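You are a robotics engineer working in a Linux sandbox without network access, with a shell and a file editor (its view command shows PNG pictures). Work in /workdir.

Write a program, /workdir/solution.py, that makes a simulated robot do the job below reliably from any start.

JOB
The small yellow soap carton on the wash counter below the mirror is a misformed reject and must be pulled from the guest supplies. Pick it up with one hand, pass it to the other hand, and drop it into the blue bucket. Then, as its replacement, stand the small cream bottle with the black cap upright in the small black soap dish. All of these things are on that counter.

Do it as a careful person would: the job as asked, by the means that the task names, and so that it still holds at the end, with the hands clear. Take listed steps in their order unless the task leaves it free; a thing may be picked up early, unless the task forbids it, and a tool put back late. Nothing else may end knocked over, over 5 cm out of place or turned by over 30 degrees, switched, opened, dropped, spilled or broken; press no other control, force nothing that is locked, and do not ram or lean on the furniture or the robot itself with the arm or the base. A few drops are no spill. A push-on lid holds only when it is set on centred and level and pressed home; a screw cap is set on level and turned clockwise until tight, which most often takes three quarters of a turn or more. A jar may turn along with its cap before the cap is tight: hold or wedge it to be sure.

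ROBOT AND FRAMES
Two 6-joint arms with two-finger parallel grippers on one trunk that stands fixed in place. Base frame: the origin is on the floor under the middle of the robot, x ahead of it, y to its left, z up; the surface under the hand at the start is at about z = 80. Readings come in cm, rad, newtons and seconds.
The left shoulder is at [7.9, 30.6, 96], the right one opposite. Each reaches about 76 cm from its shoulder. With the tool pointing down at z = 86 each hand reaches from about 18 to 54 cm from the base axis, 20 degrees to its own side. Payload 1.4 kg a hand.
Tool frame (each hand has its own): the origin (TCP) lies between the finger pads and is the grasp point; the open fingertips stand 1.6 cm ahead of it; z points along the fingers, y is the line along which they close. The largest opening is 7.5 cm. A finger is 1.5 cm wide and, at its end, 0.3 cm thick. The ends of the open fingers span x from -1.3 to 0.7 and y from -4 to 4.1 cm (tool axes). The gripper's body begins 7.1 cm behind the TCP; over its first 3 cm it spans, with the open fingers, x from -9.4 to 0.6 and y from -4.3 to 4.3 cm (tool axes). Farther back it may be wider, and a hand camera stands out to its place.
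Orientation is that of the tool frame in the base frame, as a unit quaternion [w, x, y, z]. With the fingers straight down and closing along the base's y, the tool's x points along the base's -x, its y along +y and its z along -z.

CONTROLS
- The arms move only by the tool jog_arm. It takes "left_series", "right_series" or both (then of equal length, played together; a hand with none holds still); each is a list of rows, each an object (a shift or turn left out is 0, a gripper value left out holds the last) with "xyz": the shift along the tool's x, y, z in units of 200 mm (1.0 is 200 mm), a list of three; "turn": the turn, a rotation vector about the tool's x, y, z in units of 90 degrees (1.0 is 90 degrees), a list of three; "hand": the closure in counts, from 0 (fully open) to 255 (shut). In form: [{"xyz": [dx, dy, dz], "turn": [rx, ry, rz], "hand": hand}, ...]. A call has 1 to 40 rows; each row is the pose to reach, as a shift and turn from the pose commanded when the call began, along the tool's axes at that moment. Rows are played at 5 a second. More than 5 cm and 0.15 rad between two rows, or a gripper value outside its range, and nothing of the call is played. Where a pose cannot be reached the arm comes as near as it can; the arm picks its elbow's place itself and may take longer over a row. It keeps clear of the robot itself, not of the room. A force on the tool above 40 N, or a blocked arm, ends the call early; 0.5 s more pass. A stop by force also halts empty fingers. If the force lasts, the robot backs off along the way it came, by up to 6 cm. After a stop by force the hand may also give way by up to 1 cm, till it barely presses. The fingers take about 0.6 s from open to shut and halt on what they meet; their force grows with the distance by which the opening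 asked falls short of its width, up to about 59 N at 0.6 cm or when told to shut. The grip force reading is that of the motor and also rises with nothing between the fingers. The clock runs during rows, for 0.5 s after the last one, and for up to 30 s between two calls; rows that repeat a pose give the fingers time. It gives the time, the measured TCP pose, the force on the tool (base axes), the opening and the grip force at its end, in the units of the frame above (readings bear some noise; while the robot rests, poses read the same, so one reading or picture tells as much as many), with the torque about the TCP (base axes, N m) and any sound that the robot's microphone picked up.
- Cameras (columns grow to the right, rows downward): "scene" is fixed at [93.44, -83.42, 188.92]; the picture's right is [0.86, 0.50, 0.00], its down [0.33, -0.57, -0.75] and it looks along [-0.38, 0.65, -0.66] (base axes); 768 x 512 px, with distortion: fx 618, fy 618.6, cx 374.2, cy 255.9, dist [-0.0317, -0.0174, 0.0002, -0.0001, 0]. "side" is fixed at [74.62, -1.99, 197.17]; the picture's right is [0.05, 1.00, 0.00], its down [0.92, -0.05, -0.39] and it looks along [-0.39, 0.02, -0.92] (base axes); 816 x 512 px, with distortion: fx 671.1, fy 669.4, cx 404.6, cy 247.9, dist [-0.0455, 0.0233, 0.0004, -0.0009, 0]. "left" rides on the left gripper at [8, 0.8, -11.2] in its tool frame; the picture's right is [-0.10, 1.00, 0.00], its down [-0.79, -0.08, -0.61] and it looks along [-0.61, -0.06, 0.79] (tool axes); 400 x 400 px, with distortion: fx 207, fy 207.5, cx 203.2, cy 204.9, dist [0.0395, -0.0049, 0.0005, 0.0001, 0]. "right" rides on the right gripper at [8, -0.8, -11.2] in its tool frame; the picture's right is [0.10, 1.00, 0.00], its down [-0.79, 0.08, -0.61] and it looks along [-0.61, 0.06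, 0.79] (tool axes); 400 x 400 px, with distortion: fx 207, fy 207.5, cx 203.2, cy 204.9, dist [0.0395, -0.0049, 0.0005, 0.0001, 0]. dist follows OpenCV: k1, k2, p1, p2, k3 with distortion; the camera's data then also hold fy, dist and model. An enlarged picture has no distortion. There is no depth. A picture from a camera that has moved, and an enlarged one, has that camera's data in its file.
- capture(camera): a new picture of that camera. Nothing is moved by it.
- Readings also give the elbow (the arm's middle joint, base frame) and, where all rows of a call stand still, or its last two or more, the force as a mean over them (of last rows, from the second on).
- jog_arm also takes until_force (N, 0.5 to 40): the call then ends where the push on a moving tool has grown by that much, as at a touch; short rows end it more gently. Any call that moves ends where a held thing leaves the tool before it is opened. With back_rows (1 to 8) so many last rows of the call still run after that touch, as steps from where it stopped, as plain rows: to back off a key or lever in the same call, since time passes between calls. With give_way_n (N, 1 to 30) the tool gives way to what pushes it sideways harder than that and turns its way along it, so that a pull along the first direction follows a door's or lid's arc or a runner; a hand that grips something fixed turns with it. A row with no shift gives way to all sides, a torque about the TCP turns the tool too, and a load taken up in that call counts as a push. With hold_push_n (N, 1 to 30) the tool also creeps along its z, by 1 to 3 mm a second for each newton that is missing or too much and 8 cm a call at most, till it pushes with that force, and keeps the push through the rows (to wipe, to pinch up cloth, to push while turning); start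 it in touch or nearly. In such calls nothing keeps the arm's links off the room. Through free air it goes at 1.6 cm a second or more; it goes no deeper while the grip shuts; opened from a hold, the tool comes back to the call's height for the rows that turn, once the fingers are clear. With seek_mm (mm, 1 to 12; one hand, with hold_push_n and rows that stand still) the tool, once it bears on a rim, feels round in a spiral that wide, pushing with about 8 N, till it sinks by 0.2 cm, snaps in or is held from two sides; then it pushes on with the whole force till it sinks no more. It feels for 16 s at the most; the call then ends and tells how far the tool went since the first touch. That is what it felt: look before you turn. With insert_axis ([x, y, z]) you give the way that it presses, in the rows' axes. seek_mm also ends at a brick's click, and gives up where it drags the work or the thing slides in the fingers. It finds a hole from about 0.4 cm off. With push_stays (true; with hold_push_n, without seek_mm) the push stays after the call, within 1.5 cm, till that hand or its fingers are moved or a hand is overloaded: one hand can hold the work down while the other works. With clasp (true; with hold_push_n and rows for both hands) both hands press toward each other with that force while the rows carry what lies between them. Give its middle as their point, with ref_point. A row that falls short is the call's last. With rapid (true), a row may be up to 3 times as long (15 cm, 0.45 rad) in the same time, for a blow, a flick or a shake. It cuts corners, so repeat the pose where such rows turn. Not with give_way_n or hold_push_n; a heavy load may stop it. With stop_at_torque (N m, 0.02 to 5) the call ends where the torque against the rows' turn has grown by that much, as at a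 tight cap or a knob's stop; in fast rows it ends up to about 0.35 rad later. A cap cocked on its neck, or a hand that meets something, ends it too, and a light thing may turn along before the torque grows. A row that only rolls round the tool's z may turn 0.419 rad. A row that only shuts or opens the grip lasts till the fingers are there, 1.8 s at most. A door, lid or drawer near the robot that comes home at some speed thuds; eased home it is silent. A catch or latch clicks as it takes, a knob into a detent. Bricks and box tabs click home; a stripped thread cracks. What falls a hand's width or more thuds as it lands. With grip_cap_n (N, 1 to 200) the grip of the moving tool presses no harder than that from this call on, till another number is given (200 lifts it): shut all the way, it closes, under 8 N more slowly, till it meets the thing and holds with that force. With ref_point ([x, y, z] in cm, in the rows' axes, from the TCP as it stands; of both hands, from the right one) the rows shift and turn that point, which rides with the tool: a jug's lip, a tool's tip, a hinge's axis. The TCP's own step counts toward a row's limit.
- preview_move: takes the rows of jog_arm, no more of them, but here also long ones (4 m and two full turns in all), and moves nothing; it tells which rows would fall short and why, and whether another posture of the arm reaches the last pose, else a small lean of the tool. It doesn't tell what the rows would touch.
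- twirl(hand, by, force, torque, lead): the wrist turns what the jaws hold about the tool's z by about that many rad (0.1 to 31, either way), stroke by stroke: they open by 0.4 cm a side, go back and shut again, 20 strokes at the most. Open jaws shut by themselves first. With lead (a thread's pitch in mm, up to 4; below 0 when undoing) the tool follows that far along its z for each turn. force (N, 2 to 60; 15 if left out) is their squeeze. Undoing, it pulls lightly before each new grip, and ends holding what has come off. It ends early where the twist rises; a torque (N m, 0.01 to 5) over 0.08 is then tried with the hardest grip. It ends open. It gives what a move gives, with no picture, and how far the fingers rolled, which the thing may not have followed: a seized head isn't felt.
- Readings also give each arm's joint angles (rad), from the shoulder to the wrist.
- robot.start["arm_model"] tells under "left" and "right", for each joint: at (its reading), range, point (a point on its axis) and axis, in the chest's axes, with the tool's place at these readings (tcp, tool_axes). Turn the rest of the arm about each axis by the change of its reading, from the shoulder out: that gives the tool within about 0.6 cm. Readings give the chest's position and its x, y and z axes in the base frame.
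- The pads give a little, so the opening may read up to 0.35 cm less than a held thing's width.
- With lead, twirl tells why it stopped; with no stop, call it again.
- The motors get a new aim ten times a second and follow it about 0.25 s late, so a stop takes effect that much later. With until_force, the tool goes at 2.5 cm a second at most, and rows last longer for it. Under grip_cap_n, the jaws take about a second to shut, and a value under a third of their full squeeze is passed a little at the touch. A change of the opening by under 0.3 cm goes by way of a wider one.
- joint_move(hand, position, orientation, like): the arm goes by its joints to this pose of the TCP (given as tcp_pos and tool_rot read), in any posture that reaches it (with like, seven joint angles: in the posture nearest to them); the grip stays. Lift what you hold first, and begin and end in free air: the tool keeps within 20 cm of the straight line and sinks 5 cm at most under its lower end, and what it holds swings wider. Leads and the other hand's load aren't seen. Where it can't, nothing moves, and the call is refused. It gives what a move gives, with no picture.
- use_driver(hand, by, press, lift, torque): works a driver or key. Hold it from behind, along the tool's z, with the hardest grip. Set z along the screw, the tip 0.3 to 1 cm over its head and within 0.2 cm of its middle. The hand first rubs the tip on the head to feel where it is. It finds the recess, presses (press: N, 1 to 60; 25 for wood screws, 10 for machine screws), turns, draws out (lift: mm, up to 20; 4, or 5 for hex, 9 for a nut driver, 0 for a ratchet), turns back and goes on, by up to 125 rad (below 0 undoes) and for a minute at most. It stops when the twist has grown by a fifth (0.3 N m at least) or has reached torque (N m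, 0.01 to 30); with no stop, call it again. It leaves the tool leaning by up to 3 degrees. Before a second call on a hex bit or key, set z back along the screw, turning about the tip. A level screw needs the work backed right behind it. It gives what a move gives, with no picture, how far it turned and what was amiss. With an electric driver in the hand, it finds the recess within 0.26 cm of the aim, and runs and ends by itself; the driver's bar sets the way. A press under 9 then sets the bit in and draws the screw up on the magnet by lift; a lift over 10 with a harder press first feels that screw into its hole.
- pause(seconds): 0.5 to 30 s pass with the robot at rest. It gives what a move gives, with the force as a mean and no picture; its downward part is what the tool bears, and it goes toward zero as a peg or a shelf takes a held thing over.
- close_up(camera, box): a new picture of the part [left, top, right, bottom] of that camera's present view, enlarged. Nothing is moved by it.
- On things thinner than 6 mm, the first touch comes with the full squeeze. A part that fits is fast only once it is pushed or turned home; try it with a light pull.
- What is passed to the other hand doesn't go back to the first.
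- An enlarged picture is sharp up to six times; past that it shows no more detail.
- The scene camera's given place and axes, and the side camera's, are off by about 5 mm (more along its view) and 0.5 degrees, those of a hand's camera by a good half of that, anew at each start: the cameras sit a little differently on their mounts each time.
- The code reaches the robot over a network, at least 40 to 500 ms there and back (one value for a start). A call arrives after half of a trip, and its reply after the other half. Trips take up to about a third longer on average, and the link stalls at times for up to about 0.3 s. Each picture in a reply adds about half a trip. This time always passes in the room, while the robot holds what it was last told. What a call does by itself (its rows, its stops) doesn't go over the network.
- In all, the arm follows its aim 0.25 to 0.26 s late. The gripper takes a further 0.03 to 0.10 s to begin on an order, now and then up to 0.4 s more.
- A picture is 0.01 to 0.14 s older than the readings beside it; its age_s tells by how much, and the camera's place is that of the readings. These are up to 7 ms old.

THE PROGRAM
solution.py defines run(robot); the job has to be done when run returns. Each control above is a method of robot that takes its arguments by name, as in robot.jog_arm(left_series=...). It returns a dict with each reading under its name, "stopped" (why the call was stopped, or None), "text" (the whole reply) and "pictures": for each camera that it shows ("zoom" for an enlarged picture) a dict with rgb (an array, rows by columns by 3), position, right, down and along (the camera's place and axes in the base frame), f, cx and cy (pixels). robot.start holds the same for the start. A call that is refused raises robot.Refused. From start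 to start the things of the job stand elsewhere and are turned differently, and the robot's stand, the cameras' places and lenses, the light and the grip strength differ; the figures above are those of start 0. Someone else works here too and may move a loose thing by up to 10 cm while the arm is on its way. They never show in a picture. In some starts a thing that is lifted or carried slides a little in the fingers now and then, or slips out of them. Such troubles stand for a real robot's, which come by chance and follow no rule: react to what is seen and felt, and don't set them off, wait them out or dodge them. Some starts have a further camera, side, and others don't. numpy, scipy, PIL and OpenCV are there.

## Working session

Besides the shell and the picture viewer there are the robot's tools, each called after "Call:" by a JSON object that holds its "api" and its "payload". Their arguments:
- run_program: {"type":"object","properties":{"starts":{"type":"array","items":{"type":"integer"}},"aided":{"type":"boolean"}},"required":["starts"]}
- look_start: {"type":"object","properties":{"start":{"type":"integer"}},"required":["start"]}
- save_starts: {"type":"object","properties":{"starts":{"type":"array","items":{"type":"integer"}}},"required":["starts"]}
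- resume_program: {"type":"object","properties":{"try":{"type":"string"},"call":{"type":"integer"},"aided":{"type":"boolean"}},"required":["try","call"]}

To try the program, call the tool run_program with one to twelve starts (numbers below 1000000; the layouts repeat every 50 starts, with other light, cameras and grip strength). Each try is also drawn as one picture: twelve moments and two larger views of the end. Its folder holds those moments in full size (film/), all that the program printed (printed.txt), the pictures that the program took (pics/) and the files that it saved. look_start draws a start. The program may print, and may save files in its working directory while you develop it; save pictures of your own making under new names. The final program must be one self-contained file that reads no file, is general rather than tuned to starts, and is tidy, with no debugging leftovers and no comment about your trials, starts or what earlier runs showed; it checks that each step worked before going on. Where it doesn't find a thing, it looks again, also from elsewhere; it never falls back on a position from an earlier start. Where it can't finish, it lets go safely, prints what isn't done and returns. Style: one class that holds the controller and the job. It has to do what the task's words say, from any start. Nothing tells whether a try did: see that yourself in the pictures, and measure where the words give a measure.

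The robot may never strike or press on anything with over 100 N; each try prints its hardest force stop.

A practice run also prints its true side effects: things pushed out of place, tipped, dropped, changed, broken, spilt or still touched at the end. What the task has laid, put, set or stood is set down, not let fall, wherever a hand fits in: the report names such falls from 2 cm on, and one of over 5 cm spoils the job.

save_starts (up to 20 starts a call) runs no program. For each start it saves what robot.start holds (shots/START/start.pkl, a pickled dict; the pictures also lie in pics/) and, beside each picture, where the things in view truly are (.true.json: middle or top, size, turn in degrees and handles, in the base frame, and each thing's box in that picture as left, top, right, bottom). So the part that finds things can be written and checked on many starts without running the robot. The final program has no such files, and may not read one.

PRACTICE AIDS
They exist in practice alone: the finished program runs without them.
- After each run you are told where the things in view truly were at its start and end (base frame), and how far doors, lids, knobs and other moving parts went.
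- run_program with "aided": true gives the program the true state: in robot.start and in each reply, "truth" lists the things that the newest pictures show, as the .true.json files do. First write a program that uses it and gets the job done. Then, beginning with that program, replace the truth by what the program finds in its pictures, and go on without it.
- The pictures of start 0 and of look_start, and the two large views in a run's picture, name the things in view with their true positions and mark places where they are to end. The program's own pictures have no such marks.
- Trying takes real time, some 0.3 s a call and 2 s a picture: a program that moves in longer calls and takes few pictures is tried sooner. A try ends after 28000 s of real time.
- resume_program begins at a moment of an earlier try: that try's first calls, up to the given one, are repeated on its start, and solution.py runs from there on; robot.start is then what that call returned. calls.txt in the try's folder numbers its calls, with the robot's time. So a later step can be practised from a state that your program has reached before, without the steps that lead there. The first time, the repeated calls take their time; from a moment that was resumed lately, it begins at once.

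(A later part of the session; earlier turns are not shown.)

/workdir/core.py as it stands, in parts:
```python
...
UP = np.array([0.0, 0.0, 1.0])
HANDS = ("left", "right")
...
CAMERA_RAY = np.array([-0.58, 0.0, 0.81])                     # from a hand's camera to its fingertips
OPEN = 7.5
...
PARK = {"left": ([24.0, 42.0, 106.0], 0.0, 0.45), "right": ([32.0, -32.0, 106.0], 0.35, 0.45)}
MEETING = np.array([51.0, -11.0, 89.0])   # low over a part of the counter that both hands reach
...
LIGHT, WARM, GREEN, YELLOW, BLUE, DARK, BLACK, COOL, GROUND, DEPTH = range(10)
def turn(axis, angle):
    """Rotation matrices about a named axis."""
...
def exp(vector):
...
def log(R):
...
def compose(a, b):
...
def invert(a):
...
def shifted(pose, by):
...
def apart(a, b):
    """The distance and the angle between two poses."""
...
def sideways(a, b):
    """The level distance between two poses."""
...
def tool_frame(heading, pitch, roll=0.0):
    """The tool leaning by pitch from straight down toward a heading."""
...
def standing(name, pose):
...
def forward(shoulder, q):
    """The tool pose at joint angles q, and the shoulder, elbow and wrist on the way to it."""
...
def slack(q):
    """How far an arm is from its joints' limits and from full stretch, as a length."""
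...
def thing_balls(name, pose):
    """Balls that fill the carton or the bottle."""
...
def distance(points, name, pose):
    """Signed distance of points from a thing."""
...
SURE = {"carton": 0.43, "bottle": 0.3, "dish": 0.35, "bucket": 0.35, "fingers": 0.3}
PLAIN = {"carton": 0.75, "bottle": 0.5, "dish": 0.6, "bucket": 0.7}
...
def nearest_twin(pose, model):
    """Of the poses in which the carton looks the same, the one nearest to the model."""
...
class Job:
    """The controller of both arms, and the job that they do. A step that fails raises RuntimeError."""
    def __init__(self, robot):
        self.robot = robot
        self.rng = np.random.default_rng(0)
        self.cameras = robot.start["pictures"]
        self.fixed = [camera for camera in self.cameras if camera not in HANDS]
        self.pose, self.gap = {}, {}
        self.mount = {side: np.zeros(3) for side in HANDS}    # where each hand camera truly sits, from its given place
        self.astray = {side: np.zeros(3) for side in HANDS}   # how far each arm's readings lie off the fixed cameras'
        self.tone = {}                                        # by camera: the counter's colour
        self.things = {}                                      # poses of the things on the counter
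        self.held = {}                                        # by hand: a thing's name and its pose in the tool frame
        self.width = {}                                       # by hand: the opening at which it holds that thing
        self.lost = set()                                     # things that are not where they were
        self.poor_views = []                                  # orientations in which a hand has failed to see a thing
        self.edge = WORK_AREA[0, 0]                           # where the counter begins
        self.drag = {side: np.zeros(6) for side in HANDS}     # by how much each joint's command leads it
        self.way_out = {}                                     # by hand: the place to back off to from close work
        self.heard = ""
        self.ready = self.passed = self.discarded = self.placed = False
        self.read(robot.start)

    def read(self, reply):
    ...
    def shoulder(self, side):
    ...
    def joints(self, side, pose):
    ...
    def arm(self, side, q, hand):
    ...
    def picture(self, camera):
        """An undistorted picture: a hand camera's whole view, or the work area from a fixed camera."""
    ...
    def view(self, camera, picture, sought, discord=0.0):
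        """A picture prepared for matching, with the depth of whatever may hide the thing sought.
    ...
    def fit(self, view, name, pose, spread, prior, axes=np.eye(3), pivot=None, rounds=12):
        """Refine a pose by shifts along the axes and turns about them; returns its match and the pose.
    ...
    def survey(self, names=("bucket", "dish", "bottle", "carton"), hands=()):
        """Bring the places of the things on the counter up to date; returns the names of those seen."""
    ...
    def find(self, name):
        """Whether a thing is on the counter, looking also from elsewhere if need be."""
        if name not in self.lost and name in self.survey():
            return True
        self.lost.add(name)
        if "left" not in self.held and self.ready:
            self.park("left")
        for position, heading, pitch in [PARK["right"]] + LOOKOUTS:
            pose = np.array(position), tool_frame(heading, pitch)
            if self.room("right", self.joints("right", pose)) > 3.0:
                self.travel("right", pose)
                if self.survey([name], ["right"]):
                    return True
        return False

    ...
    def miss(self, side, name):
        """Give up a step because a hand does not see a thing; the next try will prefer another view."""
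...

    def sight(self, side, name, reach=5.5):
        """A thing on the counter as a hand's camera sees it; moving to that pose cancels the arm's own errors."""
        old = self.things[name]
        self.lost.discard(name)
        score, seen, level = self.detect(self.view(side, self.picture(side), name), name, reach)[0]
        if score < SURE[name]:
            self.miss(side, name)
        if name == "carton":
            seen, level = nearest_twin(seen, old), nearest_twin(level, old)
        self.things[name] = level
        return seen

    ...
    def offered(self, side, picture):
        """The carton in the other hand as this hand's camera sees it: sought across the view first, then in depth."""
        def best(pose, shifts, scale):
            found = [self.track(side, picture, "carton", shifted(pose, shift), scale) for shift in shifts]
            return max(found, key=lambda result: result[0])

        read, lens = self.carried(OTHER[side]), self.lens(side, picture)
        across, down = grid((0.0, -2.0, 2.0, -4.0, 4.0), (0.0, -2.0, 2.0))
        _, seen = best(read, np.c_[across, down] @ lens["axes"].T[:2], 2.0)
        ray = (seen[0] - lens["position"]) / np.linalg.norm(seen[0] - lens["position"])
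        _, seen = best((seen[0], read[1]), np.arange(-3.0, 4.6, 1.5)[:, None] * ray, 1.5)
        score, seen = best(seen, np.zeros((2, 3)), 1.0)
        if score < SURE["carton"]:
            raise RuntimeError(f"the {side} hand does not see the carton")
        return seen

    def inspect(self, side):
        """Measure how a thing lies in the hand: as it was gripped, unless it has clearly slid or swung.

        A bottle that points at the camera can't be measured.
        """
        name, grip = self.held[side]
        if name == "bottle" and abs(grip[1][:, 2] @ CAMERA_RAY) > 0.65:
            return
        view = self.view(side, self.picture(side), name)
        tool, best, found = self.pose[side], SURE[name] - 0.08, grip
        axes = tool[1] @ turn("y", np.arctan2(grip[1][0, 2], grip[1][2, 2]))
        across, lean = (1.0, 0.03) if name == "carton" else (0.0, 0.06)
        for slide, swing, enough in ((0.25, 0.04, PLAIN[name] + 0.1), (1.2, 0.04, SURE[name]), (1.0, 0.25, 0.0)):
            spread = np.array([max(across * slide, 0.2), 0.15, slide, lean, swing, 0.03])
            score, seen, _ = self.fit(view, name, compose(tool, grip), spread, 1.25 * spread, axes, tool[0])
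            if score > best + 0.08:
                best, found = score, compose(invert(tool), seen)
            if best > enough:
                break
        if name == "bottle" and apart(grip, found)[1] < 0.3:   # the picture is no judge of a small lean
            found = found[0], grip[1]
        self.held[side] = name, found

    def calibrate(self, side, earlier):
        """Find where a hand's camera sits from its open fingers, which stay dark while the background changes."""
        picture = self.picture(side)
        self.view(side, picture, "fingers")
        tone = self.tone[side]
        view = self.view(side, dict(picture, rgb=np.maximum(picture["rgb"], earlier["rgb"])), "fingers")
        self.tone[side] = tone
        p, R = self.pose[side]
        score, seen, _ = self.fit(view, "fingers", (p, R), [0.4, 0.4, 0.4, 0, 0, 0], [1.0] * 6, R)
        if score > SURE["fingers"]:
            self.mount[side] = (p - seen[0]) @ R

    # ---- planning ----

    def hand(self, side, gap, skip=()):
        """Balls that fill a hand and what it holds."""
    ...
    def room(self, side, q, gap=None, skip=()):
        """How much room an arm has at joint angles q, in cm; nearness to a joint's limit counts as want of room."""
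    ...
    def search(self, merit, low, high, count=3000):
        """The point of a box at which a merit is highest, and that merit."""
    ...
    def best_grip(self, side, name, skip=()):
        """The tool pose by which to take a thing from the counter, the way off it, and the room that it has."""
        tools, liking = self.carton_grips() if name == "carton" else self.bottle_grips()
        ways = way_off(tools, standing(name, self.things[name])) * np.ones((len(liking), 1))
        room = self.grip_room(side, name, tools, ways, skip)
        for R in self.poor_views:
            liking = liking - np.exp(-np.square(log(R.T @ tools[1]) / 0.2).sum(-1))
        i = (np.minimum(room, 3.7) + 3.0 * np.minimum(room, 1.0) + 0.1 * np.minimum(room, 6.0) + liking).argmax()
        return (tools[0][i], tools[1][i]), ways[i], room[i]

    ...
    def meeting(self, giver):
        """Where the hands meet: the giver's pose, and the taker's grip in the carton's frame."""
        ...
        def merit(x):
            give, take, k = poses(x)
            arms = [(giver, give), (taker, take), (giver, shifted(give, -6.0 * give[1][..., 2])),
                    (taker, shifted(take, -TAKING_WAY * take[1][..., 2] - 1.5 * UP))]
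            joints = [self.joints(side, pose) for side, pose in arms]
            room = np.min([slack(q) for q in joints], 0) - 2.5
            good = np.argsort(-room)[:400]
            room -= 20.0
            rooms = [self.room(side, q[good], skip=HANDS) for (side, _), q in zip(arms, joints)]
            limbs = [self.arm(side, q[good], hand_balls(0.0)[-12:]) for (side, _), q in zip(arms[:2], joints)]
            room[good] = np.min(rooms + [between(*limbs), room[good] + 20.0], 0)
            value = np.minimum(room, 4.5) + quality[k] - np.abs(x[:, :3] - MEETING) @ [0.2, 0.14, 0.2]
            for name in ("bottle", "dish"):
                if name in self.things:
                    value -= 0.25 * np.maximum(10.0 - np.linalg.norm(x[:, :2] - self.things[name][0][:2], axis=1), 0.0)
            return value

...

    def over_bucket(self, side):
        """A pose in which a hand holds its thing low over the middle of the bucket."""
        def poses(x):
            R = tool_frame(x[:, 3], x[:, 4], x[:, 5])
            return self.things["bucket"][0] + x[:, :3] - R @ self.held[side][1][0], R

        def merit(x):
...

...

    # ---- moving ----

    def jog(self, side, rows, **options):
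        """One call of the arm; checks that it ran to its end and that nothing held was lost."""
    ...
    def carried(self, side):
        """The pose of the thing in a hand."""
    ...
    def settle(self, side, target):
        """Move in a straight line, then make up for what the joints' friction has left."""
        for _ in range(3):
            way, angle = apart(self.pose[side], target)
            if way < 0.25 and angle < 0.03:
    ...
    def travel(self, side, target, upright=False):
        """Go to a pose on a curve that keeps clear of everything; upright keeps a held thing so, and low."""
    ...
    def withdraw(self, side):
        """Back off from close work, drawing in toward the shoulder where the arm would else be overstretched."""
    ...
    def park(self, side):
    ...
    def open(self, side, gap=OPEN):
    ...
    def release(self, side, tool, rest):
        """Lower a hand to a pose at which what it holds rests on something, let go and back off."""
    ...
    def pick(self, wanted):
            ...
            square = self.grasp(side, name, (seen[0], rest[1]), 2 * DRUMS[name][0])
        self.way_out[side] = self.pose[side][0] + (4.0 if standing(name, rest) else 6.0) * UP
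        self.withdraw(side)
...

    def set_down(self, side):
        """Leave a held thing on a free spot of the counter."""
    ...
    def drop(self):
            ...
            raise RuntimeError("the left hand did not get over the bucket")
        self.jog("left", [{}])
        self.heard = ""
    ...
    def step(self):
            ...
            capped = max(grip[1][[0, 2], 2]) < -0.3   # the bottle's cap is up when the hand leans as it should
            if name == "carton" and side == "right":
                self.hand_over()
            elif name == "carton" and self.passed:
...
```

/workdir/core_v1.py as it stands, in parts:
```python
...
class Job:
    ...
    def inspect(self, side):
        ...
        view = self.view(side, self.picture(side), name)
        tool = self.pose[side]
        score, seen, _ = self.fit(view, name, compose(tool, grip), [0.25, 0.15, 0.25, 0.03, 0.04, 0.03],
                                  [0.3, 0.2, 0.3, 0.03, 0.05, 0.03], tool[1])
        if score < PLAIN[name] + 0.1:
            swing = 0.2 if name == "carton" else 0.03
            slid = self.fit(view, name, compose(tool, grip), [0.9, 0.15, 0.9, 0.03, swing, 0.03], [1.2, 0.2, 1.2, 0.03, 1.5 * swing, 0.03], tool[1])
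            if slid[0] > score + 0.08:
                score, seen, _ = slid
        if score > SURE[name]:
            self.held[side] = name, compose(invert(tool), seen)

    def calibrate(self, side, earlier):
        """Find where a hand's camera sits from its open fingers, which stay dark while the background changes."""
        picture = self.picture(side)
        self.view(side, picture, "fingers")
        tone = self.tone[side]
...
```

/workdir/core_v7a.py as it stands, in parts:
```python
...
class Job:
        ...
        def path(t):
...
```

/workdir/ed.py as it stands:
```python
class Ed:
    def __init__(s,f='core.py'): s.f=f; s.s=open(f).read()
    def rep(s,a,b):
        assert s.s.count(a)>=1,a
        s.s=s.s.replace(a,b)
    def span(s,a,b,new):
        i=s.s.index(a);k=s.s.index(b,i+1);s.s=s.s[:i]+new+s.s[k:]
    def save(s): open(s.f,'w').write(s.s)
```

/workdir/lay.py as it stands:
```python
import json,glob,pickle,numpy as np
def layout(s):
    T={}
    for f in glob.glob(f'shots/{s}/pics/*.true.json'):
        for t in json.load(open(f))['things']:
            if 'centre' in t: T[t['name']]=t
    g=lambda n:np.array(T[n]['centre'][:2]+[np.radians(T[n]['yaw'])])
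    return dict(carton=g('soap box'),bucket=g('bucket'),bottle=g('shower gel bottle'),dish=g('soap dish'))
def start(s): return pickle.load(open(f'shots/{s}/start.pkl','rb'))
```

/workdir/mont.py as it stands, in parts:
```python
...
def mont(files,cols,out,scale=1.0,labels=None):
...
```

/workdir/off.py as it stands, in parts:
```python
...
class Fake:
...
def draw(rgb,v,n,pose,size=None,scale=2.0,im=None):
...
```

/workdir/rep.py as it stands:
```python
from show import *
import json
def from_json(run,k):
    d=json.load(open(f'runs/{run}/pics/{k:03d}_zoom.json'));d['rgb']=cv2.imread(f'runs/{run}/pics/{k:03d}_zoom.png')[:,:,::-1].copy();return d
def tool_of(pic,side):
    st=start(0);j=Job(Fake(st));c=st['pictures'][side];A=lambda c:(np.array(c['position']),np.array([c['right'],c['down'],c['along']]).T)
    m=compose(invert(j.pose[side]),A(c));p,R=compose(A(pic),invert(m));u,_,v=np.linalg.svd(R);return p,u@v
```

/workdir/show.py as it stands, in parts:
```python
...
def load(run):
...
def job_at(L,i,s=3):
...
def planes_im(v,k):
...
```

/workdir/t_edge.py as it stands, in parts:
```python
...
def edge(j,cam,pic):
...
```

```bash
cd /workdir && export OMP_NUM_THREADS=1 OPENBLAS_NUM_THREADS=1 && cat > t_ob.py <<'EOF'
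from off import *
import glob
grips=[]
for f in sorted(glob.glob('runs/03*/log.pkl')):
    L=pickle.load(open(f,'rb'))
    g=[p['held']['left'] for p in L['pics'] if 'left' in p['held'] and p['held']['left'][0]=='carton']
    if g: grips.append(g[-1])
print(len(grips))
j=Job(Fake(start(0)));j.pose['right']=np.array(PARK['right'][0]),tool_frame(*PARK['right'][1:]);k=0
for x in (46,52,58,62,65.6):
  for y in (11,20,28.6):
    k+=1;j.held={'left':grips[k%len(grips)]};j.gap['left']=1.6
    j.things={'bucket':(np.array([x,y,93.3]),np.eye(3))};t=time.time()
    P,R=j.over_bucket('left');q=j.joints('left',(P,R));c=compose((P,R),j.held['left'][1])[0]
    m,r=j.arm('left',q,j.hand('left',OPEN));d=distance(m,'bucket',j.things['bucket'])-r
    j.pose['left']=np.array([51,-9,89.]),tool_frame(-.8,1.35);rec=[]
    j.follow=lambda side,path,pace: (rec.append(j.room(side,path(np.linspace(0,1,100))).min()),j.pose.__setitem__(side,forward(j.shoulder(side),path(np.array([1.]))[0])[0]))
    j.things['bucket']=j.things['bucket']
    try:
        j.pose['left']=np.array([44,-9,92.]),tool_frame(-.8,1.35)
        j.travel('left',(P,R));j.held={};j.gap['left']=7.5;j.park('left')
    except RuntimeError as e: rec.append(str(e))
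    print(x,y,'carton',c-[x,y,0],'pitch %.0f'%np.degrees(np.arccos(-R[2,2])),'yz %.2f'%R[2,1],'slack %.1f rim %.1f'%(slack(q),d.min()),'ball',d.argmin(),len(d),np.round(rec,1) if not isinstance(rec[-1],str) else rec,'%.1fs'%(time.time()-t))
EOF
python t_ob.py
```

```text
14
46 11 carton [ -1.12   0.79 105.07] pitch 25 yz 0.01 slack 4.5 rim 4.5 ball 63 86 [-3.4  4.5] 4.5s
46 20 carton [ -1.55   0.06 103.1 ] pitch 19 yz 0.01 slack 4.5 rim 4.5 ball 63 86 [3.3 4.5] 4.0s
46 28.6 carton [ -1.1    0.06 103.48] pitch 19 yz 0.00 slack 4.9 rim 4.5 ball 63 86 [4.5 4.5] 4.6s
52 11 carton [ -2.93   0.91 107.23] pitch 36 yz -0.03 slack 4.4 rim 4.5 ball 63 86 [1.2 4.4] 4.0s
52 20 carton [ -2.09   0.02 106.49] pitch 34 yz -0.01 slack 4.5 rim 4.6 ball 63 86 [4.5 4.5] 4.0s
52 28.6 carton [ -2.61  -0.05 104.81] pitch 26 yz 0.01 slack 4.5 rim 4.4 ball 63 86 [4.4 4.4] 4.0s
58 11 carton [ -3.97   1.96 106.98] pitch 41 yz 0.00 slack 5.0 rim 4.5 ball 63 86 [4.5 4.5] 3.7s
58 20 carton [ -4.     0.92 106.37] pitch 37 yz -0.00 slack 4.3 rim 4.3 ball 63 86 [4.3 4.3] 4.2s
58 28.6 carton [ -4.     1.35 106.68] pitch 37 yz -0.00 slack 4.6 rim 4.5 ball 63 86 [4.5 4.5] 3.9s
62 11 carton [ -3.72   2.13 112.43] pitch 59 yz -0.01 slack 4.6 rim 4.5 ball 63 86 [4.5 4.5] 4.6s
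62 20 carton [ -3.75   2.19 108.18] pitch 45 yz 0.00 slack 4.5 rim 4.5 ball 63 86 [4.5 4.5] 4.2s
62 28.6 carton [ -3.86   1.83 108.77] pitch 48 yz -0.00 slack 4.6 rim 4.4 ball 63 86 [4.4 4.4] 4.1s
65.6 11 carton [ -3.88   3.65 108.65] pitch 56 yz 0.14 slack 4.3 rim 4.0 ball 63 86 [4. 4.] 4.7s
65.6 20 carton [ -3.89   1.25 109.76] pitch 49 yz 0.00 slack 4.6 rim 4.5 ball 25 86 [4.5 4.5] 4.7s
65.6 28.6 carton [ -4.     1.07 112.33] pitch 59 yz -0.06 slack 4.5 rim 4.5 ball 63 86 [4.5 4.5] 5.0s
```

```bash
cd /workdir && export OMP_NUM_THREADS=1 OPENBLAS_NUM_THREADS=1 MALLOC_TRIM_THRESHOLD_=1000000000 MALLOC_MMAP_THRESHOLD_=1000000000 && cat > /tmp/e.py <<'EOF'
from ed import *
e=Ed('core.py')
e.span('''    def over_bucket(self, side):''','''    # ---- moving''','''    def over_bucket(self, side, lowest):
        """A pose in which a hand holds its thing low over the bucket, at least so far above the bucket's middle."""
        def poses(x):
            R = tool_frame(x[:, 3], x[:, 4], x[:, 5])
            return self.things["bucket"][0] + x[:, :3] - R @ self.held[side][1][0], R

        def merit(x):
            tool = poses(x)
            room = self.room(side, self.joints(side, tool), OPEN)
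            value = 2.0 * np.minimum(room, 3.5) + np.minimum(room, 4.5) + 0.15 * np.minimum(room, 7.0)
            return value - 0.4 * x[:, 2] - 0.04 * np.square(x[:, :2]).sum(1) - 3.0 * np.abs(tool[1][:, 2, 1])

        x, _ = self.search(merit, [-4.0, -4.0, lowest, -1.2, 0.2, -0.5], [4.0, 4.0, 28.0, 0.6, 1.4, 0.5])
        P, R = poses(x[None])
        return P[0], R[0]

''')
e.span('''        for _ in range(3):
            self.travel("left", self.over_bucket("left"))''','''        self.jog("left", [{}])''','''        for lowest in (22.0, 14.0):
            self.travel("left", self.over_bucket("left", lowest))
            self.survey(["bucket"])
        if sideways(self.carried("left"), self.things["bucket"]) > 7.5:
            raise RuntimeError("the left hand did not get over the bucket")
''')
e.save()
EOF
PYTHONPATH=. python /tmp/e.py
sed -i "s/P,R=j.over_bucket('left');/hi=j.over_bucket('left',22.);P,R=j.over_bucket('left',14.);/; s/j.travel('left',(P,R));/j.travel('left',hi);j.travel('left',(P,R));/; s/np.array(\[44,-9,92.\])/np.array([44,-12,92.])/" t_ob.py; python t_ob.py
cat > t_sw.py <<'EOF'
from show import *
from multiprocessing import Pool
SW=np.radians(np.arange(-100,101,20))
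def one(f):
    L=load(f);out=[]
    for i,p in enumerate(L['pics']):
        side=p['cam']
        if side not in p['held'] or p['held'][side][0]!='carton' or len(p['held'])>1: continue
        if not any(x['index']==i and x['name']=='carton' and x['how']=='fit' for x in L['fits']): continue
        T=[t for t in p['truth'] or [] if t['name']=='soap box' and 'centre' in t]
        j,_=job_at(L,i);grip=j.held[side][1];tool=j.pose[side];j.picture=lambda c:p['pic'];j.edge=40
        v=j.view(side,p['pic'],'carton')
        axes=tool[1]@turn('y',np.arctan2(grip[1][0,2],grip[1][2,2]))
        base=[]
        for slide,swing in ((0.25,.04),(1.2,.04),(1.,.25)):
            spread=np.array([slide,.15,slide,.03,swing,.03]);base.append(j.fit(v,'carton',compose(tool,grip),spread,1.25*spread,axes,tool[0])[:2])
        res=[]
        for sw in SW:
            S=exp(axes[:,1]*sw);P=compose(tool,grip);P=tool[0]+S@(P[0]-tool[0]),S@P[1]
            spread=np.array([1.2,.15,1.2,.03,.08,.03])
            res.append(j.fit(v,'carton',P,spread,1.25*spread,S@axes,tool[0])[:2])
        out.append(dict(f=f,i=i,side=side,grip=grip,tool=tool,base=base,res=res,T=T[0] if T else None))
    return out
if __name__=='__main__':
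    F=[f[:-8] for f in sorted(glob.glob('runs/*/log.pkl')) if int(f[5:8])>=19]
    with Pool(2) as pool: R=sum(pool.map(one,F,1),[])
    pickle.dump(R,open('v/sw.pkl','wb'));print(len(R))
EOF
timeout 560 python t_sw.py
```

```text
14
46 11 carton [ -1.25   0.08 107.3 ] pitch 31 yz -0.00 slack 5.5 rim 5.4 ball 63 86 [-1.2  5.4  4.5] 5.8s
46 20 carton [ -0.45   0.31 107.3 ] pitch 29 yz -0.01 slack 6.6 rim 6.5 ball 63 86 [4.3 6.5 4.5] 5.7s
46 28.6 carton [  0.39   0.04 107.3 ] pitch 28 yz 0.00 slack 6.5 rim 6.4 ball 63 86 [6.2 6.4 4.5] 5.5s
52 11 carton [ -3.29   1.18 107.3 ] pitch 36 yz -0.01 slack 4.8 rim 4.6 ball 63 86 [3.3 4.6 4.5] 5.3s
52 20 carton [ -1.49   0.42 107.3 ] pitch 37 yz 0.00 slack 5.1 rim 4.7 ball 63 86 [6.2 4.7 4.5] 5.3s
52 28.6 carton [ -0.23   0.39 107.3 ] pitch 35 yz 0.00 slack 5.2 rim 4.9 ball 63 86 [6.2 4.9 4.5] 5.6s
58 11 carton [ -3.01   2.86 108.1 ] pitch 43 yz 0.02 slack 4.9 rim 4.6 ball 63 86 [5.7 4.6 4.5] 5.2s
58 20 carton [ -3.6    0.43 107.57] pitch 41 yz -0.01 slack 4.6 rim 4.5 ball 63 86 [6.2 4.5 4.5] 5.3s
58 28.6 carton [ -3.65  -0.54 107.3 ] pitch 39 yz 0.01 slack 5.0 rim 4.5 ball 63 86 [6.1 4.5 4.5] 5.8s
62 11 carton [ -3.76   1.18 112.78] pitch 60 yz 0.01 slack 4.4 rim 4.5 ball 63 86 [4.6 4.4 4.4] 5.5s
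62 20 carton [ -4.    -0.44 107.36] pitch 44 yz -0.00 slack 4.0 rim 4.0 ball 63 86 [5.6 4.  4. ] 4.8s
62 28.6 carton [ -4.     1.79 108.78] pitch 49 yz 0.00 slack 4.8 rim 4.5 ball 63 86 [5.8 4.5 4.5] 4.3s
65.6 11 carton [ -4.     4.   109.34] pitch 56 yz 0.03 slack 4.8 rim 4.3 ball 63 86 [4.8 4.3 4.3] 4.3s
65.6 20 carton [ -3.99   0.32 109.94] pitch 50 yz 0.01 slack 4.6 rim 4.5 ball 63 86 [5.  4.5 4.5] 4.1s
65.6 28.6 carton [ -4.     2.52 111.61] pitch 58 yz -0.01 slack 4.4 rim 4.4 ball 63 86 [4.7 4.4 4.4] 4.4s
129
```

```bash
cd /workdir && cat > t_sw2.py <<'EOF'
from off import *
R=pickle.load(open('v/sw.pkl','rb'))
tilt=lambda P:np.degrees(np.arccos(abs(P[1][2,2])))
rows=[]
for r in R:
    b=max(r['base'],key=lambda x:x[0]);w=max(r['res'],key=lambda x:x[0]);g=compose(r['tool'],r['grip'])
    far=[x for x in r['res'] if apart(g,nearest_twin(x[1],g))[1]>0.35]
    f=max(far,key=lambda x:x[0])
    tt=min(r['T']['tilt'],180-r['T']['tilt']) if r['T'] else np.nan
    rows.append((f[0]-b[0],r['f'][5:],r['i'],r['side'][0],'base %.2f far %.2f'%(b[0],f[0]),'ang %.0f / %.0f'%tuple(np.degrees([apart(g,nearest_twin(b[1],g))[1],apart(g,nearest_twin(f[1],g))[1]])),'tilt true %.0f base %.0f far %.0f'%(tt,tilt(b[1]),tilt(f[1])),'gap' , (r['T']['centre']-b[1][0]).round(1) if r['T'] else '',(r['T']['centre']-f[1][0]).round(1) if r['T'] else ''))
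rows.sort(key=lambda x:-x[0])
for x in rows[:25]: print('%.2f'%x[0],*x[1:])
for s in 'rl': print(s,np.percentile([max(x[0] for x in r['base']) for r in R if r['side'][0]==s],[0,5,25,50,75]),np.percentile([x[0] for x in rows if x[3]==s],[0,25,50,75,100]))
EOF
python t_sw2.py
```

```text
0.16 019_start50 22 l base 0.76 far 0.92 ang 1 / 50 tilt true 64 base 67 far 70 gap [-0.1  0.2  0.1] [-0.   0.2  0.4]
0.16 022_start53 29 l base 0.64 far 0.80 ang 2 / 80 tilt true 32 base 34 far 34 gap [-0.6  0.2  1.7] [-1.3  0.8  1.8]
0.15 019_start52 22 l base 0.79 far 0.95 ang 3 / 68 tilt true 19 base 24 far 22 gap [-1.3  0.7  0.7] [0.3 0.9 0.2]
0.13 026_start28 39 l base 0.76 far 0.88 ang 1 / 90 tilt true 19 base 22 far 21 gap [-1.9  0.2  2.1] [-2.2  1.   2.4]
0.08 029_start78 24 l base 0.77 far 0.85 ang 1 / 69 tilt true 17 base 20 far 19 gap [-0.1 -0.1 -1. ] [-0.3 -0.1 -1. ]
0.08 028_start28 25 l base 0.83 far 0.91 ang 7 / 87 tilt true 25 base 27 far 28 gap [-0.7 -0.  -1.1] [-1.2  0.8 -0.6]
0.07 028_start20 77 l base 0.83 far 0.90 ang 1 / 87 tilt true 34 base 34 far 34 gap [ 0.5 -0.5 -0.1] [0.1 0.3 0.3]
0.05 019_start64 25 l base 0.90 far 0.95 ang 2 / 30 tilt true 7 base 5 far 6 gap [ 2.   0.1 -3.2] [ 2.4 -0.5 -3.1]
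0.05 029_start70 26 r base 0.84 far 0.90 ang 3 / 40 tilt true 88 base 87 far 87 gap [ 1.2  0.7 -0.4] [1.9 0.6 0.3]
0.05 022_start63 18 l base 0.93 far 0.97 ang 1 / 39 tilt true 44 base 43 far 44 gap [-0.7 -0.   0.1] [-0.5 -0.2 -0.1]
0.05 030_start74 21 l base 0.87 far 0.92 ang 16 / 65 tilt true 39 base 40 far 40 gap [-1.   0.5 -0.6] [-0.9  1.1  0. ]
0.05 030_start120 25 r base 0.83 far 0.87 ang 2 / 86 tilt true 90 base 89 far 89 gap [ 0.9  0.9 -0. ] [ 1.   0.9 -0.1]
0.04 030_start120 31 l base 0.57 far 0.60 ang 4 / 78 tilt true 33 base 35 far 33 gap [ 1.5 -0.1 -1. ] [ 2.4 -0.8 -1. ]
0.04 028_start27 34 l base 0.93 far 0.97 ang 7 / 89 tilt true 39 base 37 far 36 gap [-0.1  0.   0.7] [0.6 0.2 0.7]
0.04 030_start75 34 l base 0.91 far 0.94 ang 3 / 31 tilt true 38 base 40 far 38 gap [1.1 0.9 0.3] [ 0.7  0.5 -0. ]
0.03 030_start76 23 l base 0.91 far 0.95 ang 2 / 86 tilt true 19 base 17 far 17 gap [ 1.4 -0.3 -1. ] [ 1.7  0.1 -1. ]
0.03 022_start64 21 l base 0.93 far 0.96 ang 2 / 29 tilt true 22 base 14 far 12 gap [ 2.   0.7 -3. ] [ 2.   0.1 -3.2]
0.03 032_start35 15 r base 0.68 far 0.71 ang 19 / 25 tilt true 1 base 19 far 25 gap [ 0.2 -0.5  0.8] [ 0.1 -0.5  1. ]
0.02 019_start57 21 l base 0.92 far 0.95 ang 1 / 35 tilt true 16 base 14 far 11 gap [ 1.1  0.3 -1.9] [ 1.1 -0.2 -2.1]
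0.02 022_start62 21 l base 0.88 far 0.91 ang 2 / 87 tilt true 47 base 44 far 43 gap [-0.7  0.6 -0.7] [-0.1  0.8 -0.3]
0.02 030_start67 24 l base 0.93 far 0.95 ang 1 / 31 tilt true 15 base 17 far 14 gap [0.5 0.2 0.2] [ 0.4 -0.4 -0. ]
0.02 029_start20 32 l base 0.51 far 0.54 ang 13 / 78 tilt true 40 base 43 far 41 gap [ 0.4  0.2 -0.9] [ 2.  -1.  -1.3]
0.02 022_start114 19 l base 0.91 far 0.93 ang 3 / 25 tilt true 26 base 17 far 16 gap [ 1.5  0.9 -2.9] [ 1.4  0.4 -3. ]
0.02 019_start64 16 r base 0.74 far 0.76 ang 1 / 23 tilt true 11 base 11 far 11 gap [-0.2 -0.3 -0.1] [-0.2 -0.4  1. ]
0.01 030_start72 16 r base 0.71 far 0.72 ang 23 / 30 tilt true 1 base 22 far 30 gap [0.6 0.8 1.1] [0.6 0.9 1.4]
r [0.6  0.74 0.8  0.87 0.92] [-0.61 -0.47 -0.14 -0.04  0.05]
l [0.51 0.63 0.83 0.91 0.94] [-0.22 -0.01  0.02  0.04  0.16]
```

```bash
cd /workdir && export OMP_NUM_THREADS=1 OPENBLAS_NUM_THREADS=1 MALLOC_TRIM_THRESHOLD_=1000000000 MALLOC_MMAP_THRESHOLD_=1000000000 && cat > /tmp/e.py <<'EOF'
from ed import *
e=Ed('core.py')
e.span('''    def inspect(self, side):''','''    def calibrate(''','''    def inspect(self, side):
        """Measure how a thing lies in the hand; returns whether it has clearly slid or swung since it was last seen.

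        A bottle that points at the camera can't be measured, nor the swing of a carton that shows only its edge.
        """
        name, grip = self.held[side]
        if name == "bottle" and abs(grip[1][:, 2] @ CAMERA_RAY) > 0.65:
            return False
        view = self.view(side, self.picture(side), name)
        tool, best, found = self.pose[side], SURE[name] - 0.08, grip
        across, lean = (1.0, 0.03) if name == "carton" else (0.0, 0.06)

        def measure(slide, swing, swung=0.0):
            start = compose(tool, (np.zeros(3), turn("y", swung)))
            axes = start[1] @ turn("y", np.arctan2(grip[1][0, 2], grip[1][2, 2]))
            spread = np.array([max(across * slide, 0.2), 0.15, slide, lean, swing, 0.03])
            score, seen, _ = self.fit(view, name, compose(start, grip), spread, 1.25 * spread, axes, tool[0])
            return score, compose(invert(tool), seen)

        for slide, swing, enough in ((0.25, 0.04, PLAIN[name] + 0.1), (1.2, 0.04, SURE[name]), (1.0, 0.25, 0.0)):
            score, seen = measure(slide, swing)
            if score > best + 0.08:
                best, found = score, seen
            if best > enough:
                break
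        if name == "carton" and best < PLAIN[name] and abs(grip[1][1, 2]) < 0.7:
            score, seen = max((measure(1.2, 0.08, swung) for swung in np.linspace(-1.5, 1.5, 11)), key=lambda r: r[0])
            if score > max(best + 0.12, PLAIN[name] - 0.1):
                found = seen
        if name == "bottle" and apart(grip, found)[1] < 0.3:   # the picture is no judge of a small lean
            found = found[0], grip[1]
        self.held[side] = name, found
        slide, swing = apart(grip, found)
        return slide > 1.2 or swing > 0.4

''')
e.span('''        self.way_out[side] = self.pose[side][0] + (4.0 if''','''    def set_down(''','''        gripped = self.pose[side]
        self.way_out[side] = gripped[0] + (4.0 if standing(name, rest) else 6.0) * UP
        self.withdraw(side)
        self.offers = 0
        slid = self.inspect(side)
        if slid and (square or name == "bottle"):
            if name == "bottle":
                lowest = [thing_balls(name, pose)[:, 2].min() for pose in (seen, self.carried(side))]
                gripped = shifted(self.pose[side], (lowest[0] - lowest[1]) * UP)
            self.release(side, gripped, rest)
            raise RuntimeError(f"the {name} slid in the fingers")
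        if name == "carton" and not square:
            self.set_down(side)

''')
e.save()
EOF
sed -n '/def pick(self/,/def set_down/p' core.py | tail -16; grep -n "def inspect" -A3 dev.py mock2.py
```

```text
            square = self.grasp(side, name, seen, CARTON[np.abs(grip[1][:, 1]).argmax()])
        else:
            square = self.grasp(side, name, (seen[0], rest[1]), 2 * DRUMS[name][0])
        self.way_out[side] = self.pose[side][0] + (4.0 if standing(name, rest) else 6.0) * UP
        self.withdraw(side)
        gripped = self.held[side][1]
        self.inspect(side)
        slide, swing = apart(gripped, self.held[side][1])
        if name == "carton" and not square and swing < 0.4:
            self.set_down(side)
        elif slide > 1.2 or swing > 0.4:
            lowest = [thing_balls(name, pose)[:, 2].min() for pose in (seen, self.carried(side))]
            self.release(side, shifted(self.pose[side], (lowest[0] - lowest[1]) * UP), rest)
            raise RuntimeError(f"the {name} slid in the fingers")

    def set_down(self, side):
mock2.py:116:    def inspect(s,side): s.held[side]=s.on[side][0],(s.on[side][1][0],s.held[side][1][1])
mock2.py-117-    def hover(s,w):
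mock2.py-118-        r=super().hover(w);s.target=r[1];return r
mock2.py-119-    def release(s,side,*a): s.target=s.held[side][0];super().release(side,*a)
```

```bash
cd /workdir && export OMP_NUM_THREADS=1 OPENBLAS_NUM_THREADS=1 MALLOC_TRIM_THRESHOLD_=1000000000 MALLOC_MMAP_THRESHOLD_=1000000000 && cat > /tmp/e.py <<'EOF'
from ed import *
e=Ed('core.py')
e.span('''    def inspect(self, side):''','''    def calibrate(''','''    def inspect(self, side):
        """Measure how a thing lies in the hand; returns whether it has clearly slid, and whether swung.

        A bottle that points at the camera can't be measured, nor the swing of a carton that shows only its edge.
        """
        name, grip = self.held[side]
        if name == "bottle" and abs(grip[1][:, 2] @ CAMERA_RAY) > 0.65:
            return False, False
        view = self.view(side, self.picture(side), name)
        tool, best, found = self.pose[side], SURE[name] - 0.08, grip
        across, lean = (1.0, 0.03) if name == "carton" else (0.0, 0.06)

        def measure(slide, swing, swung=0.0):
            start = compose(tool, (np.zeros(3), turn("y", swung)))
            axes = start[1] @ turn("y", np.arctan2(grip[1][0, 2], grip[1][2, 2]))
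            spread = np.array([max(across * slide, 0.2), 0.15, slide, lean, swing, 0.03])
            score, seen, _ = self.fit(view, name, compose(start, grip), spread, 1.25 * spread, axes, tool[0])
            return score, compose(invert(tool), seen)

        for slide, swing, enough in ((0.25, 0.04, PLAIN[name] + 0.1), (1.2, 0.04, SURE[name]), (1.0, 0.25, 0.0)):
            score, seen = measure(slide, swing)
            if score > best + 0.08:
                best, found = score, seen
            if best > enough:
                break
        if name == "carton" and best < PLAIN[name] and abs(grip[1][1, 2]) < 0.7:
            score, seen = max((measure(1.2, 0.08, swung) for swung in np.linspace(-1.5, 1.5, 11)), key=lambda r: r[0])
            if score > max(best + 0.12, PLAIN[name] - 0.1):
                found = seen
        if name == "bottle" and apart(grip, found)[1] < 0.3:   # the picture is no judge of a small lean
            found = found[0], grip[1]
        self.held[side] = name, found
        slide, swing = apart(grip, found)
        return slide > 1.2, swing > 0.4

''')
e.span('''        self.way_out[side] = self.pose[side][0] + (4.0 if''','''    def set_down(''','''        tool = self.pose[side]
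        self.way_out[side] = tool[0] + (4.0 if standing(name, rest) else 6.0) * UP
        self.withdraw(side)
        self.offers = 0
        slid, swung = self.inspect(side)
        if name == "carton" and not square and not swung:
            self.set_down(side)
        elif slid or swung:
            if name == "bottle":   # the carton goes all the way back, so that the counter lays it flat again
                lowest = [thing_balls(name, pose)[:, 2].min() for pose in (seen, self.carried(side))]
                tool = shifted(self.pose[side], (lowest[0] - lowest[1]) * UP)
            self.release(side, tool, rest)
            raise RuntimeError(f"the {name} slid in the fingers")

''')
e.rep('''        self.park("left")
        give, take = self.meeting("right")
        self.travel("right", give)
        self.inspect("right")
''','''        self.offers += 1
        self.park("left")
        give, take = self.meeting("right")
        self.travel("right", give)
        if any(self.inspect("right")):
            raise RuntimeError("the carton slid in the fingers")
''')
e.rep('''            if name == "carton" and side == "right":
''','''            if name == "carton" and side == "right" and self.offers < 3:
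''')
e.rep('''        self.heard = ""
        self.ready =''','''        self.offers = 0                                       # tries to pass the carton since it was last picked up
        self.heard = ""
        self.ready =''')
e.rep('''            raise RuntimeError(f"the {side} hand does not see the carton")
''','''            self.miss(side, "carton")
''')
e.rep('''    def sight(self, side, name, reach=5.5):''','''    def mistrust(self, turns):
        """How near each of a hand's orientations is to those in which a hand has failed to see a thing."""
        return sum(np.exp(-np.square(log(R.T @ turns) / 0.2).sum(-1)) for R in self.poor_views)

    def sight(self, side, name, reach=5.5):''')
e.rep('''        for R in self.poor_views:
            liking = liking - np.exp(-np.square(log(R.T @ tools[1]) / 0.2).sum(-1))
''','''        liking = liking - self.mistrust(tools[1])
''')
e.rep('''            value = np.minimum(room, 4.5) + quality[k] - np.abs(x[:, :3] - MEETING) @ [0.2, 0.14, 0.2]
''','''            value = np.minimum(room, 4.5) + quality[k] - self.mistrust(take[1])
            value -= np.abs(x[:, :3] - MEETING) @ [0.2, 0.14, 0.2]
''')
e.save()
m=Ed('mock2.py')
m.rep("def inspect(s,side): s.held[side]=s.on[side][0],(s.on[side][1][0],s.held[side][1][1])","def inspect(s,side): g=s.held[side][1];s.held[side]=s.on[side][0],(s.on[side][1][0],g[1]);return apart(g,s.held[side][1])[0]>1.2,False")
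m.save()
EOF
PYTHONPATH=. python /tmp/e.py; awk 'length>120' core.py
cat > t_35b.py <<'EOF'
from rep import *
L=load('032_start35');j,p=job_at(L,15);grip=j.held['right'][1];j.astray={h:np.zeros(3) for h in HANDS}
for k in (28,31,41):
  for rep in range(3):
    pic=from_json('031_start35',k);j.pose['right']=tool_of(pic,'right');j.picture=lambda c:pic;j.held={'right':('carton',grip)}
    t=time.time();r=j.inspect('right');g=j.held['right'][1];print(k,r,g[0],np.degrees(log(grip[1].T@g[1])).round(),'%.1fs'%(time.time()-t))
EOF
python t_35b.py
cat > t_ins2.py <<'EOF'
from show import *
from multiprocessing import Pool
def one(f):
    L=load(f);out=[]
    for i,p in enumerate(L['pics']):
        side=p['cam']
        if side not in p['held'] or p['held'][side][0]!='carton' or len(p['held'])>1: continue
        if not any(x['index']==i and x['name']=='carton' and x['how']=='fit' for x in L['fits']): continue
        T=[t for t in p['truth'] or [] if t['name']=='soap box' and 'centre' in t]
        j,_=job_at(L,i);grip=j.held[side][1];j.picture=lambda c:p['pic'];j.edge=40
        r=j.inspect(side);P=j.carried(side)
        out.append((f[5:],i,side,r,np.degrees(apart(grip,j.held[side][1])[1]),apart(grip,j.held[side][1])[0],np.degrees(np.arccos(abs(P[1][2,2]))),min(T[0]['tilt'],180-T[0]['tilt']) if T else np.nan))
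    return out
if __name__=='__main__':
    F=[f[:-8] for f in sorted(glob.glob('runs/*/log.pkl')) if int(f[5:8])>=int(sys.argv[1])]
    with Pool(2) as pool: R=sum(pool.map(one,F,1),[])
    print(len(R))
    for r in R:
        if any(r[3]) or abs(r[6]-r[7])>9: print(r[:3],*[bool(x) for x in r[3]],np.round(r[4:],1))
EOF
python t_ins2.py 19
```

```text
28 (np.True_, np.True_) [ 1.43 -0.05  2.88] [ -3. -54.   0.] 0.9s
28 (np.True_, np.True_) [ 1.43 -0.05  2.89] [ -3. -54.   0.] 0.8s
28 (np.True_, np.True_) [ 1.41 -0.05  2.91] [ -2. -54.   0.] 0.8s
31 (np.True_, np.True_) [1.26 0.03 3.32] [ -2. -53.   0.] 0.8s
31 (np.True_, np.True_) [1.09 0.03 3.61] [ -2. -55.  -0.] 0.8s
31 (np.True_, np.True_) [1.1  0.03 3.62] [ -2. -55.  -0.] 0.8s
41 (np.True_, np.True_) [ 1.14 -0.02  3.5 ] [ -3. -56.  -1.] 0.7s
41 (np.True_, np.True_) [ 1.2  -0.02  3.42] [ -4. -55.  -1.] 0.6s
41 (np.True_, np.True_) [ 1.19 -0.03  3.41] [ -4. -56.  -2.] 0.6s
129
('019_start64', 15, 'right') False True [24.1  1.  23.   1. ]
('022_start62', 13, 'right') False False [22.4  1.1 22.3  2. ]
('022_start64', 13, 'right') False True [24.   0.9 22.8  2. ]
('026_start28', 31, 'right') False False [ 4.8  0.2 17.6  4. ]
('026_start28', 32, 'right') False False [ 8.4  0.3  6.8 18. ]
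('028_start20', 71, 'right') False False [ 0.4  0.2 11.2  2. ]
('028_start27', 28, 'right') False False [ 8.4  0.3 12.1  3. ]
('029_start20', 16, 'right') True False [1.1 1.2 6.5 2. ]
('029_start78', 18, 'right') False False [ 5.3  0.3 12.4  1. ]
('030_start67', 16, 'right') False False [11.8  0.2 13.   2. ]
('030_start74', 15, 'right') True True [28.9  1.3 27.8  1. ]
('030_start76', 15, 'right') True False [20.7  1.6 23.7 20. ]
('030_start79', 22, 'right') True True [28.3  1.3 32.2  1. ]
```

```bash
cd /workdir && export OMP_NUM_THREADS=1 OPENBLAS_NUM_THREADS=1 && cat > t_fs.py <<'EOF'
from show import *
ims=[];lab=[]
for run,i in (('019_start64',15),('022_start62',13),('030_start74',15),('030_start79',22),('032_start35',15),('030_start72',16)):
    L=load(run);j,p=job_at(L,i);side=p['cam'];j.picture=lambda c:p['pic'];j.edge=40;g=j.carried(side);v=j.view(side,p['pic'],'carton')
    rec=[];fit=j.fit
    def spy(*a,**k): r=fit(*a,**k);rec.append(r);return r
    j.fit=spy;j.inspect(side)
    print(run,[round(r[0],2) for r in rec],[ '%.2f'%f['score'] for f in L['fits'] if f['index']==i],open(glob.glob(f'runs/{run}/printed.txt')[0]).read()[:100])
    b=max(rec,key=lambda r:r[0])
    ims+=[draw(p['pic']['rgb'],v,'carton',rec[0][1],130,2.5),draw(p['pic']['rgb'],v,'carton',b[1],130,2.5),draw(planes_im(v,YELLOW)[:,:,::-1],v,'carton',rec[0][1],130,2.5)]
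mont(ims,6,'v/m1.png',0.7)
EOF
python t_fs.py
```

```text
019_start64 [np.float64(0.67), np.float64(0.67), np.float64(0.24), np.float64(0.27), np.float64(0.28), np.float64(0.28), np.float64(0.67), np.float64(0.67), np.float64(0.86), np.float64(0.84), np.float64(0.45), np.float64(0.25), np.float64(0.28)] ['0.67', '0.67'] Setback: the left arm was stopped: stopped in row 23 (left hand): the arm was blocked (hand on the o
022_start62 [np.float64(0.5), np.float64(0.5), np.float64(0.24), np.float64(0.25), np.float64(0.27), np.float64(0.28), np.float64(0.5), np.float64(0.5), np.float64(0.91), np.float64(0.91), np.float64(0.29), np.float64(0.25), np.float64(0.21)] ['0.50', '0.50'] END 201.4 passed True discarded True placed True pics 47 F 11

030_start74 [np.float64(0.53), np.float64(0.53), np.float64(0.24), np.float64(0.26), np.float64(0.27), np.float64(0.28), np.float64(0.53), np.float64(0.5), np.float64(0.9), np.float64(0.9), np.float64(0.91), np.float64(0.24), np.float64(0.21)] ['0.53', '0.50'] END 209.9 passed True discarded True placed True pics 50 F 15

030_start79 [np.float64(0.54), np.float64(0.57), np.float64(0.23), np.float64(0.26), np.float64(0.27), np.float64(0.28), np.float64(0.59), np.float64(0.58), np.float64(0.76), np.float64(0.76), np.float64(0.33), np.float64(0.24), np.float64(0.23)] ['0.54', '0.57'] Setback: the right hand does not see the carton where it was
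END 238.2 passed True discarded True pl
032_start35 [np.float64(0.66), np.float64(0.66), np.float64(0.24), np.float64(0.27), np.float64(0.27), np.float64(0.28), np.float64(0.66), np.float64(0.66), np.float64(0.68), np.float64(0.7), np.float64(0.3), np.float64(0.26), np.float64(0.19)] ['0.66', '0.66'] Setback: the carton slipped out of the right hand
END 241.6 passed True discarded True placed True p
030_start72 [np.float64(0.63), np.float64(0.63), np.float64(0.27), np.float64(0.27), np.float64(0.28), np.float64(0.29), np.float64(0.64), np.float64(0.64), np.float64(0.71), np.float64(0.71), np.float64(0.5), np.float64(0.29), np.float64(0.24)] ['0.63', '0.63'] END 196.3 passed True discarded True placed True pics 49 F 8
```

View /workdir/v/m1.png

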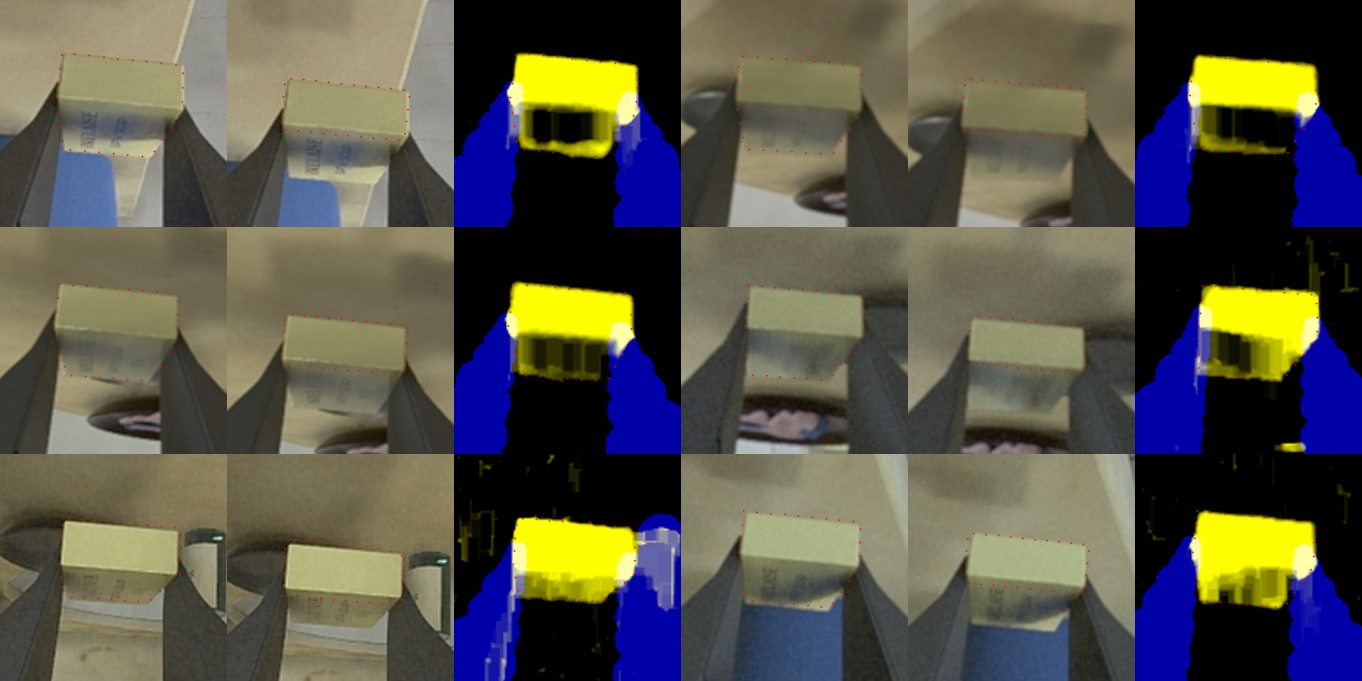

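```bash
cd /workdir && export OMP_NUM_THREADS=1 OPENBLAS_NUM_THREADS=1 MALLOC_TRIM_THRESHOLD_=1000000000 MALLOC_MMAP_THRESHOLD_=1000000000 && cat > /tmp/e.py <<'EOF'
from ed import *
e=Ed('core.py')
e.span('''            score, seen = max((measure(1.2''','''        if name == "bottle" and apart(grip, found)''','''            best = max(best + 0.12, PLAIN[name] - 0.1)
            for score, seen in [measure(1.2, 0.08, swung) for swung in np.linspace(-1.5, 1.5, 11)]:
                if score > best and abs(seen[1][:, 2] @ CAMERA_RAY) > 0.3:   # a glossy face may pass for an unseen one
                    best, found = score, seen
''')
e.rep('''        elif slid or swung:
''','''        elif (slid or swung) and self.regrips < 3:
            self.regrips += 1
''')
e.rep('''        self.heard = ""
        self.ready =''','''        self.regrips = 0
        self.heard = ""
        self.ready =''')
e.save()
EOF
PYTHONPATH=. python /tmp/e.py; awk 'length>120' core.py; python t_35b.py; python t_ins2.py 11
```

```text
28 (np.True_, np.True_) [ 1.43 -0.05  2.88] [ -3. -54.   0.] 1.0s
28 (np.True_, np.True_) [ 1.43 -0.05  2.89] [ -3. -54.   0.] 1.0s
28 (np.True_, np.True_) [ 1.41 -0.05  2.91] [ -2. -54.   0.] 1.2s
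31 (np.True_, np.True_) [1.26 0.03 3.32] [ -2. -53.   0.] 1.4s
31 (np.True_, np.True_) [1.09 0.03 3.61] [ -2. -55.  -0.] 1.0s
31 (np.True_, np.True_) [1.1  0.03 3.62] [ -2. -55.  -0.] 0.9s
41 (np.True_, np.True_) [ 1.14 -0.02  3.5 ] [ -3. -56.  -1.] 1.0s
41 (np.True_, np.True_) [ 1.2  -0.02  3.42] [ -4. -55.  -1.] 0.9s
41 (np.True_, np.True_) [ 1.19 -0.03  3.41] [ -4. -56.  -2.] 0.9s
219
('011_start12', 35, 'right') False True [23.3  1.1 23.5 23. ]
('011_start13', 16, 'right') False False [ 9.   0.5 11.2  1. ]
('012_start17', 18, 'right') False False [10.5  0.5 12.4  2. ]
('013_start0', 13, 'right') True True [42.5  2.3 44.1 45. ]
('026_start28', 31, 'right') False False [ 4.8  0.2 17.6  4. ]
('026_start28', 32, 'right') False False [ 8.4  0.3  6.8 18. ]
('028_start20', 71, 'right') False False [ 0.4  0.2 11.2  2. ]
('028_start27', 28, 'right') False False [ 8.4  0.3 12.1  3. ]
('029_start20', 16, 'right') True False [1.1 1.2 6.5 2. ]
('029_start78', 18, 'right') False False [ 5.3  0.3 12.4  1. ]
('030_start76', 15, 'right') False False [ 1.1  0.6  3.7 20. ]
```

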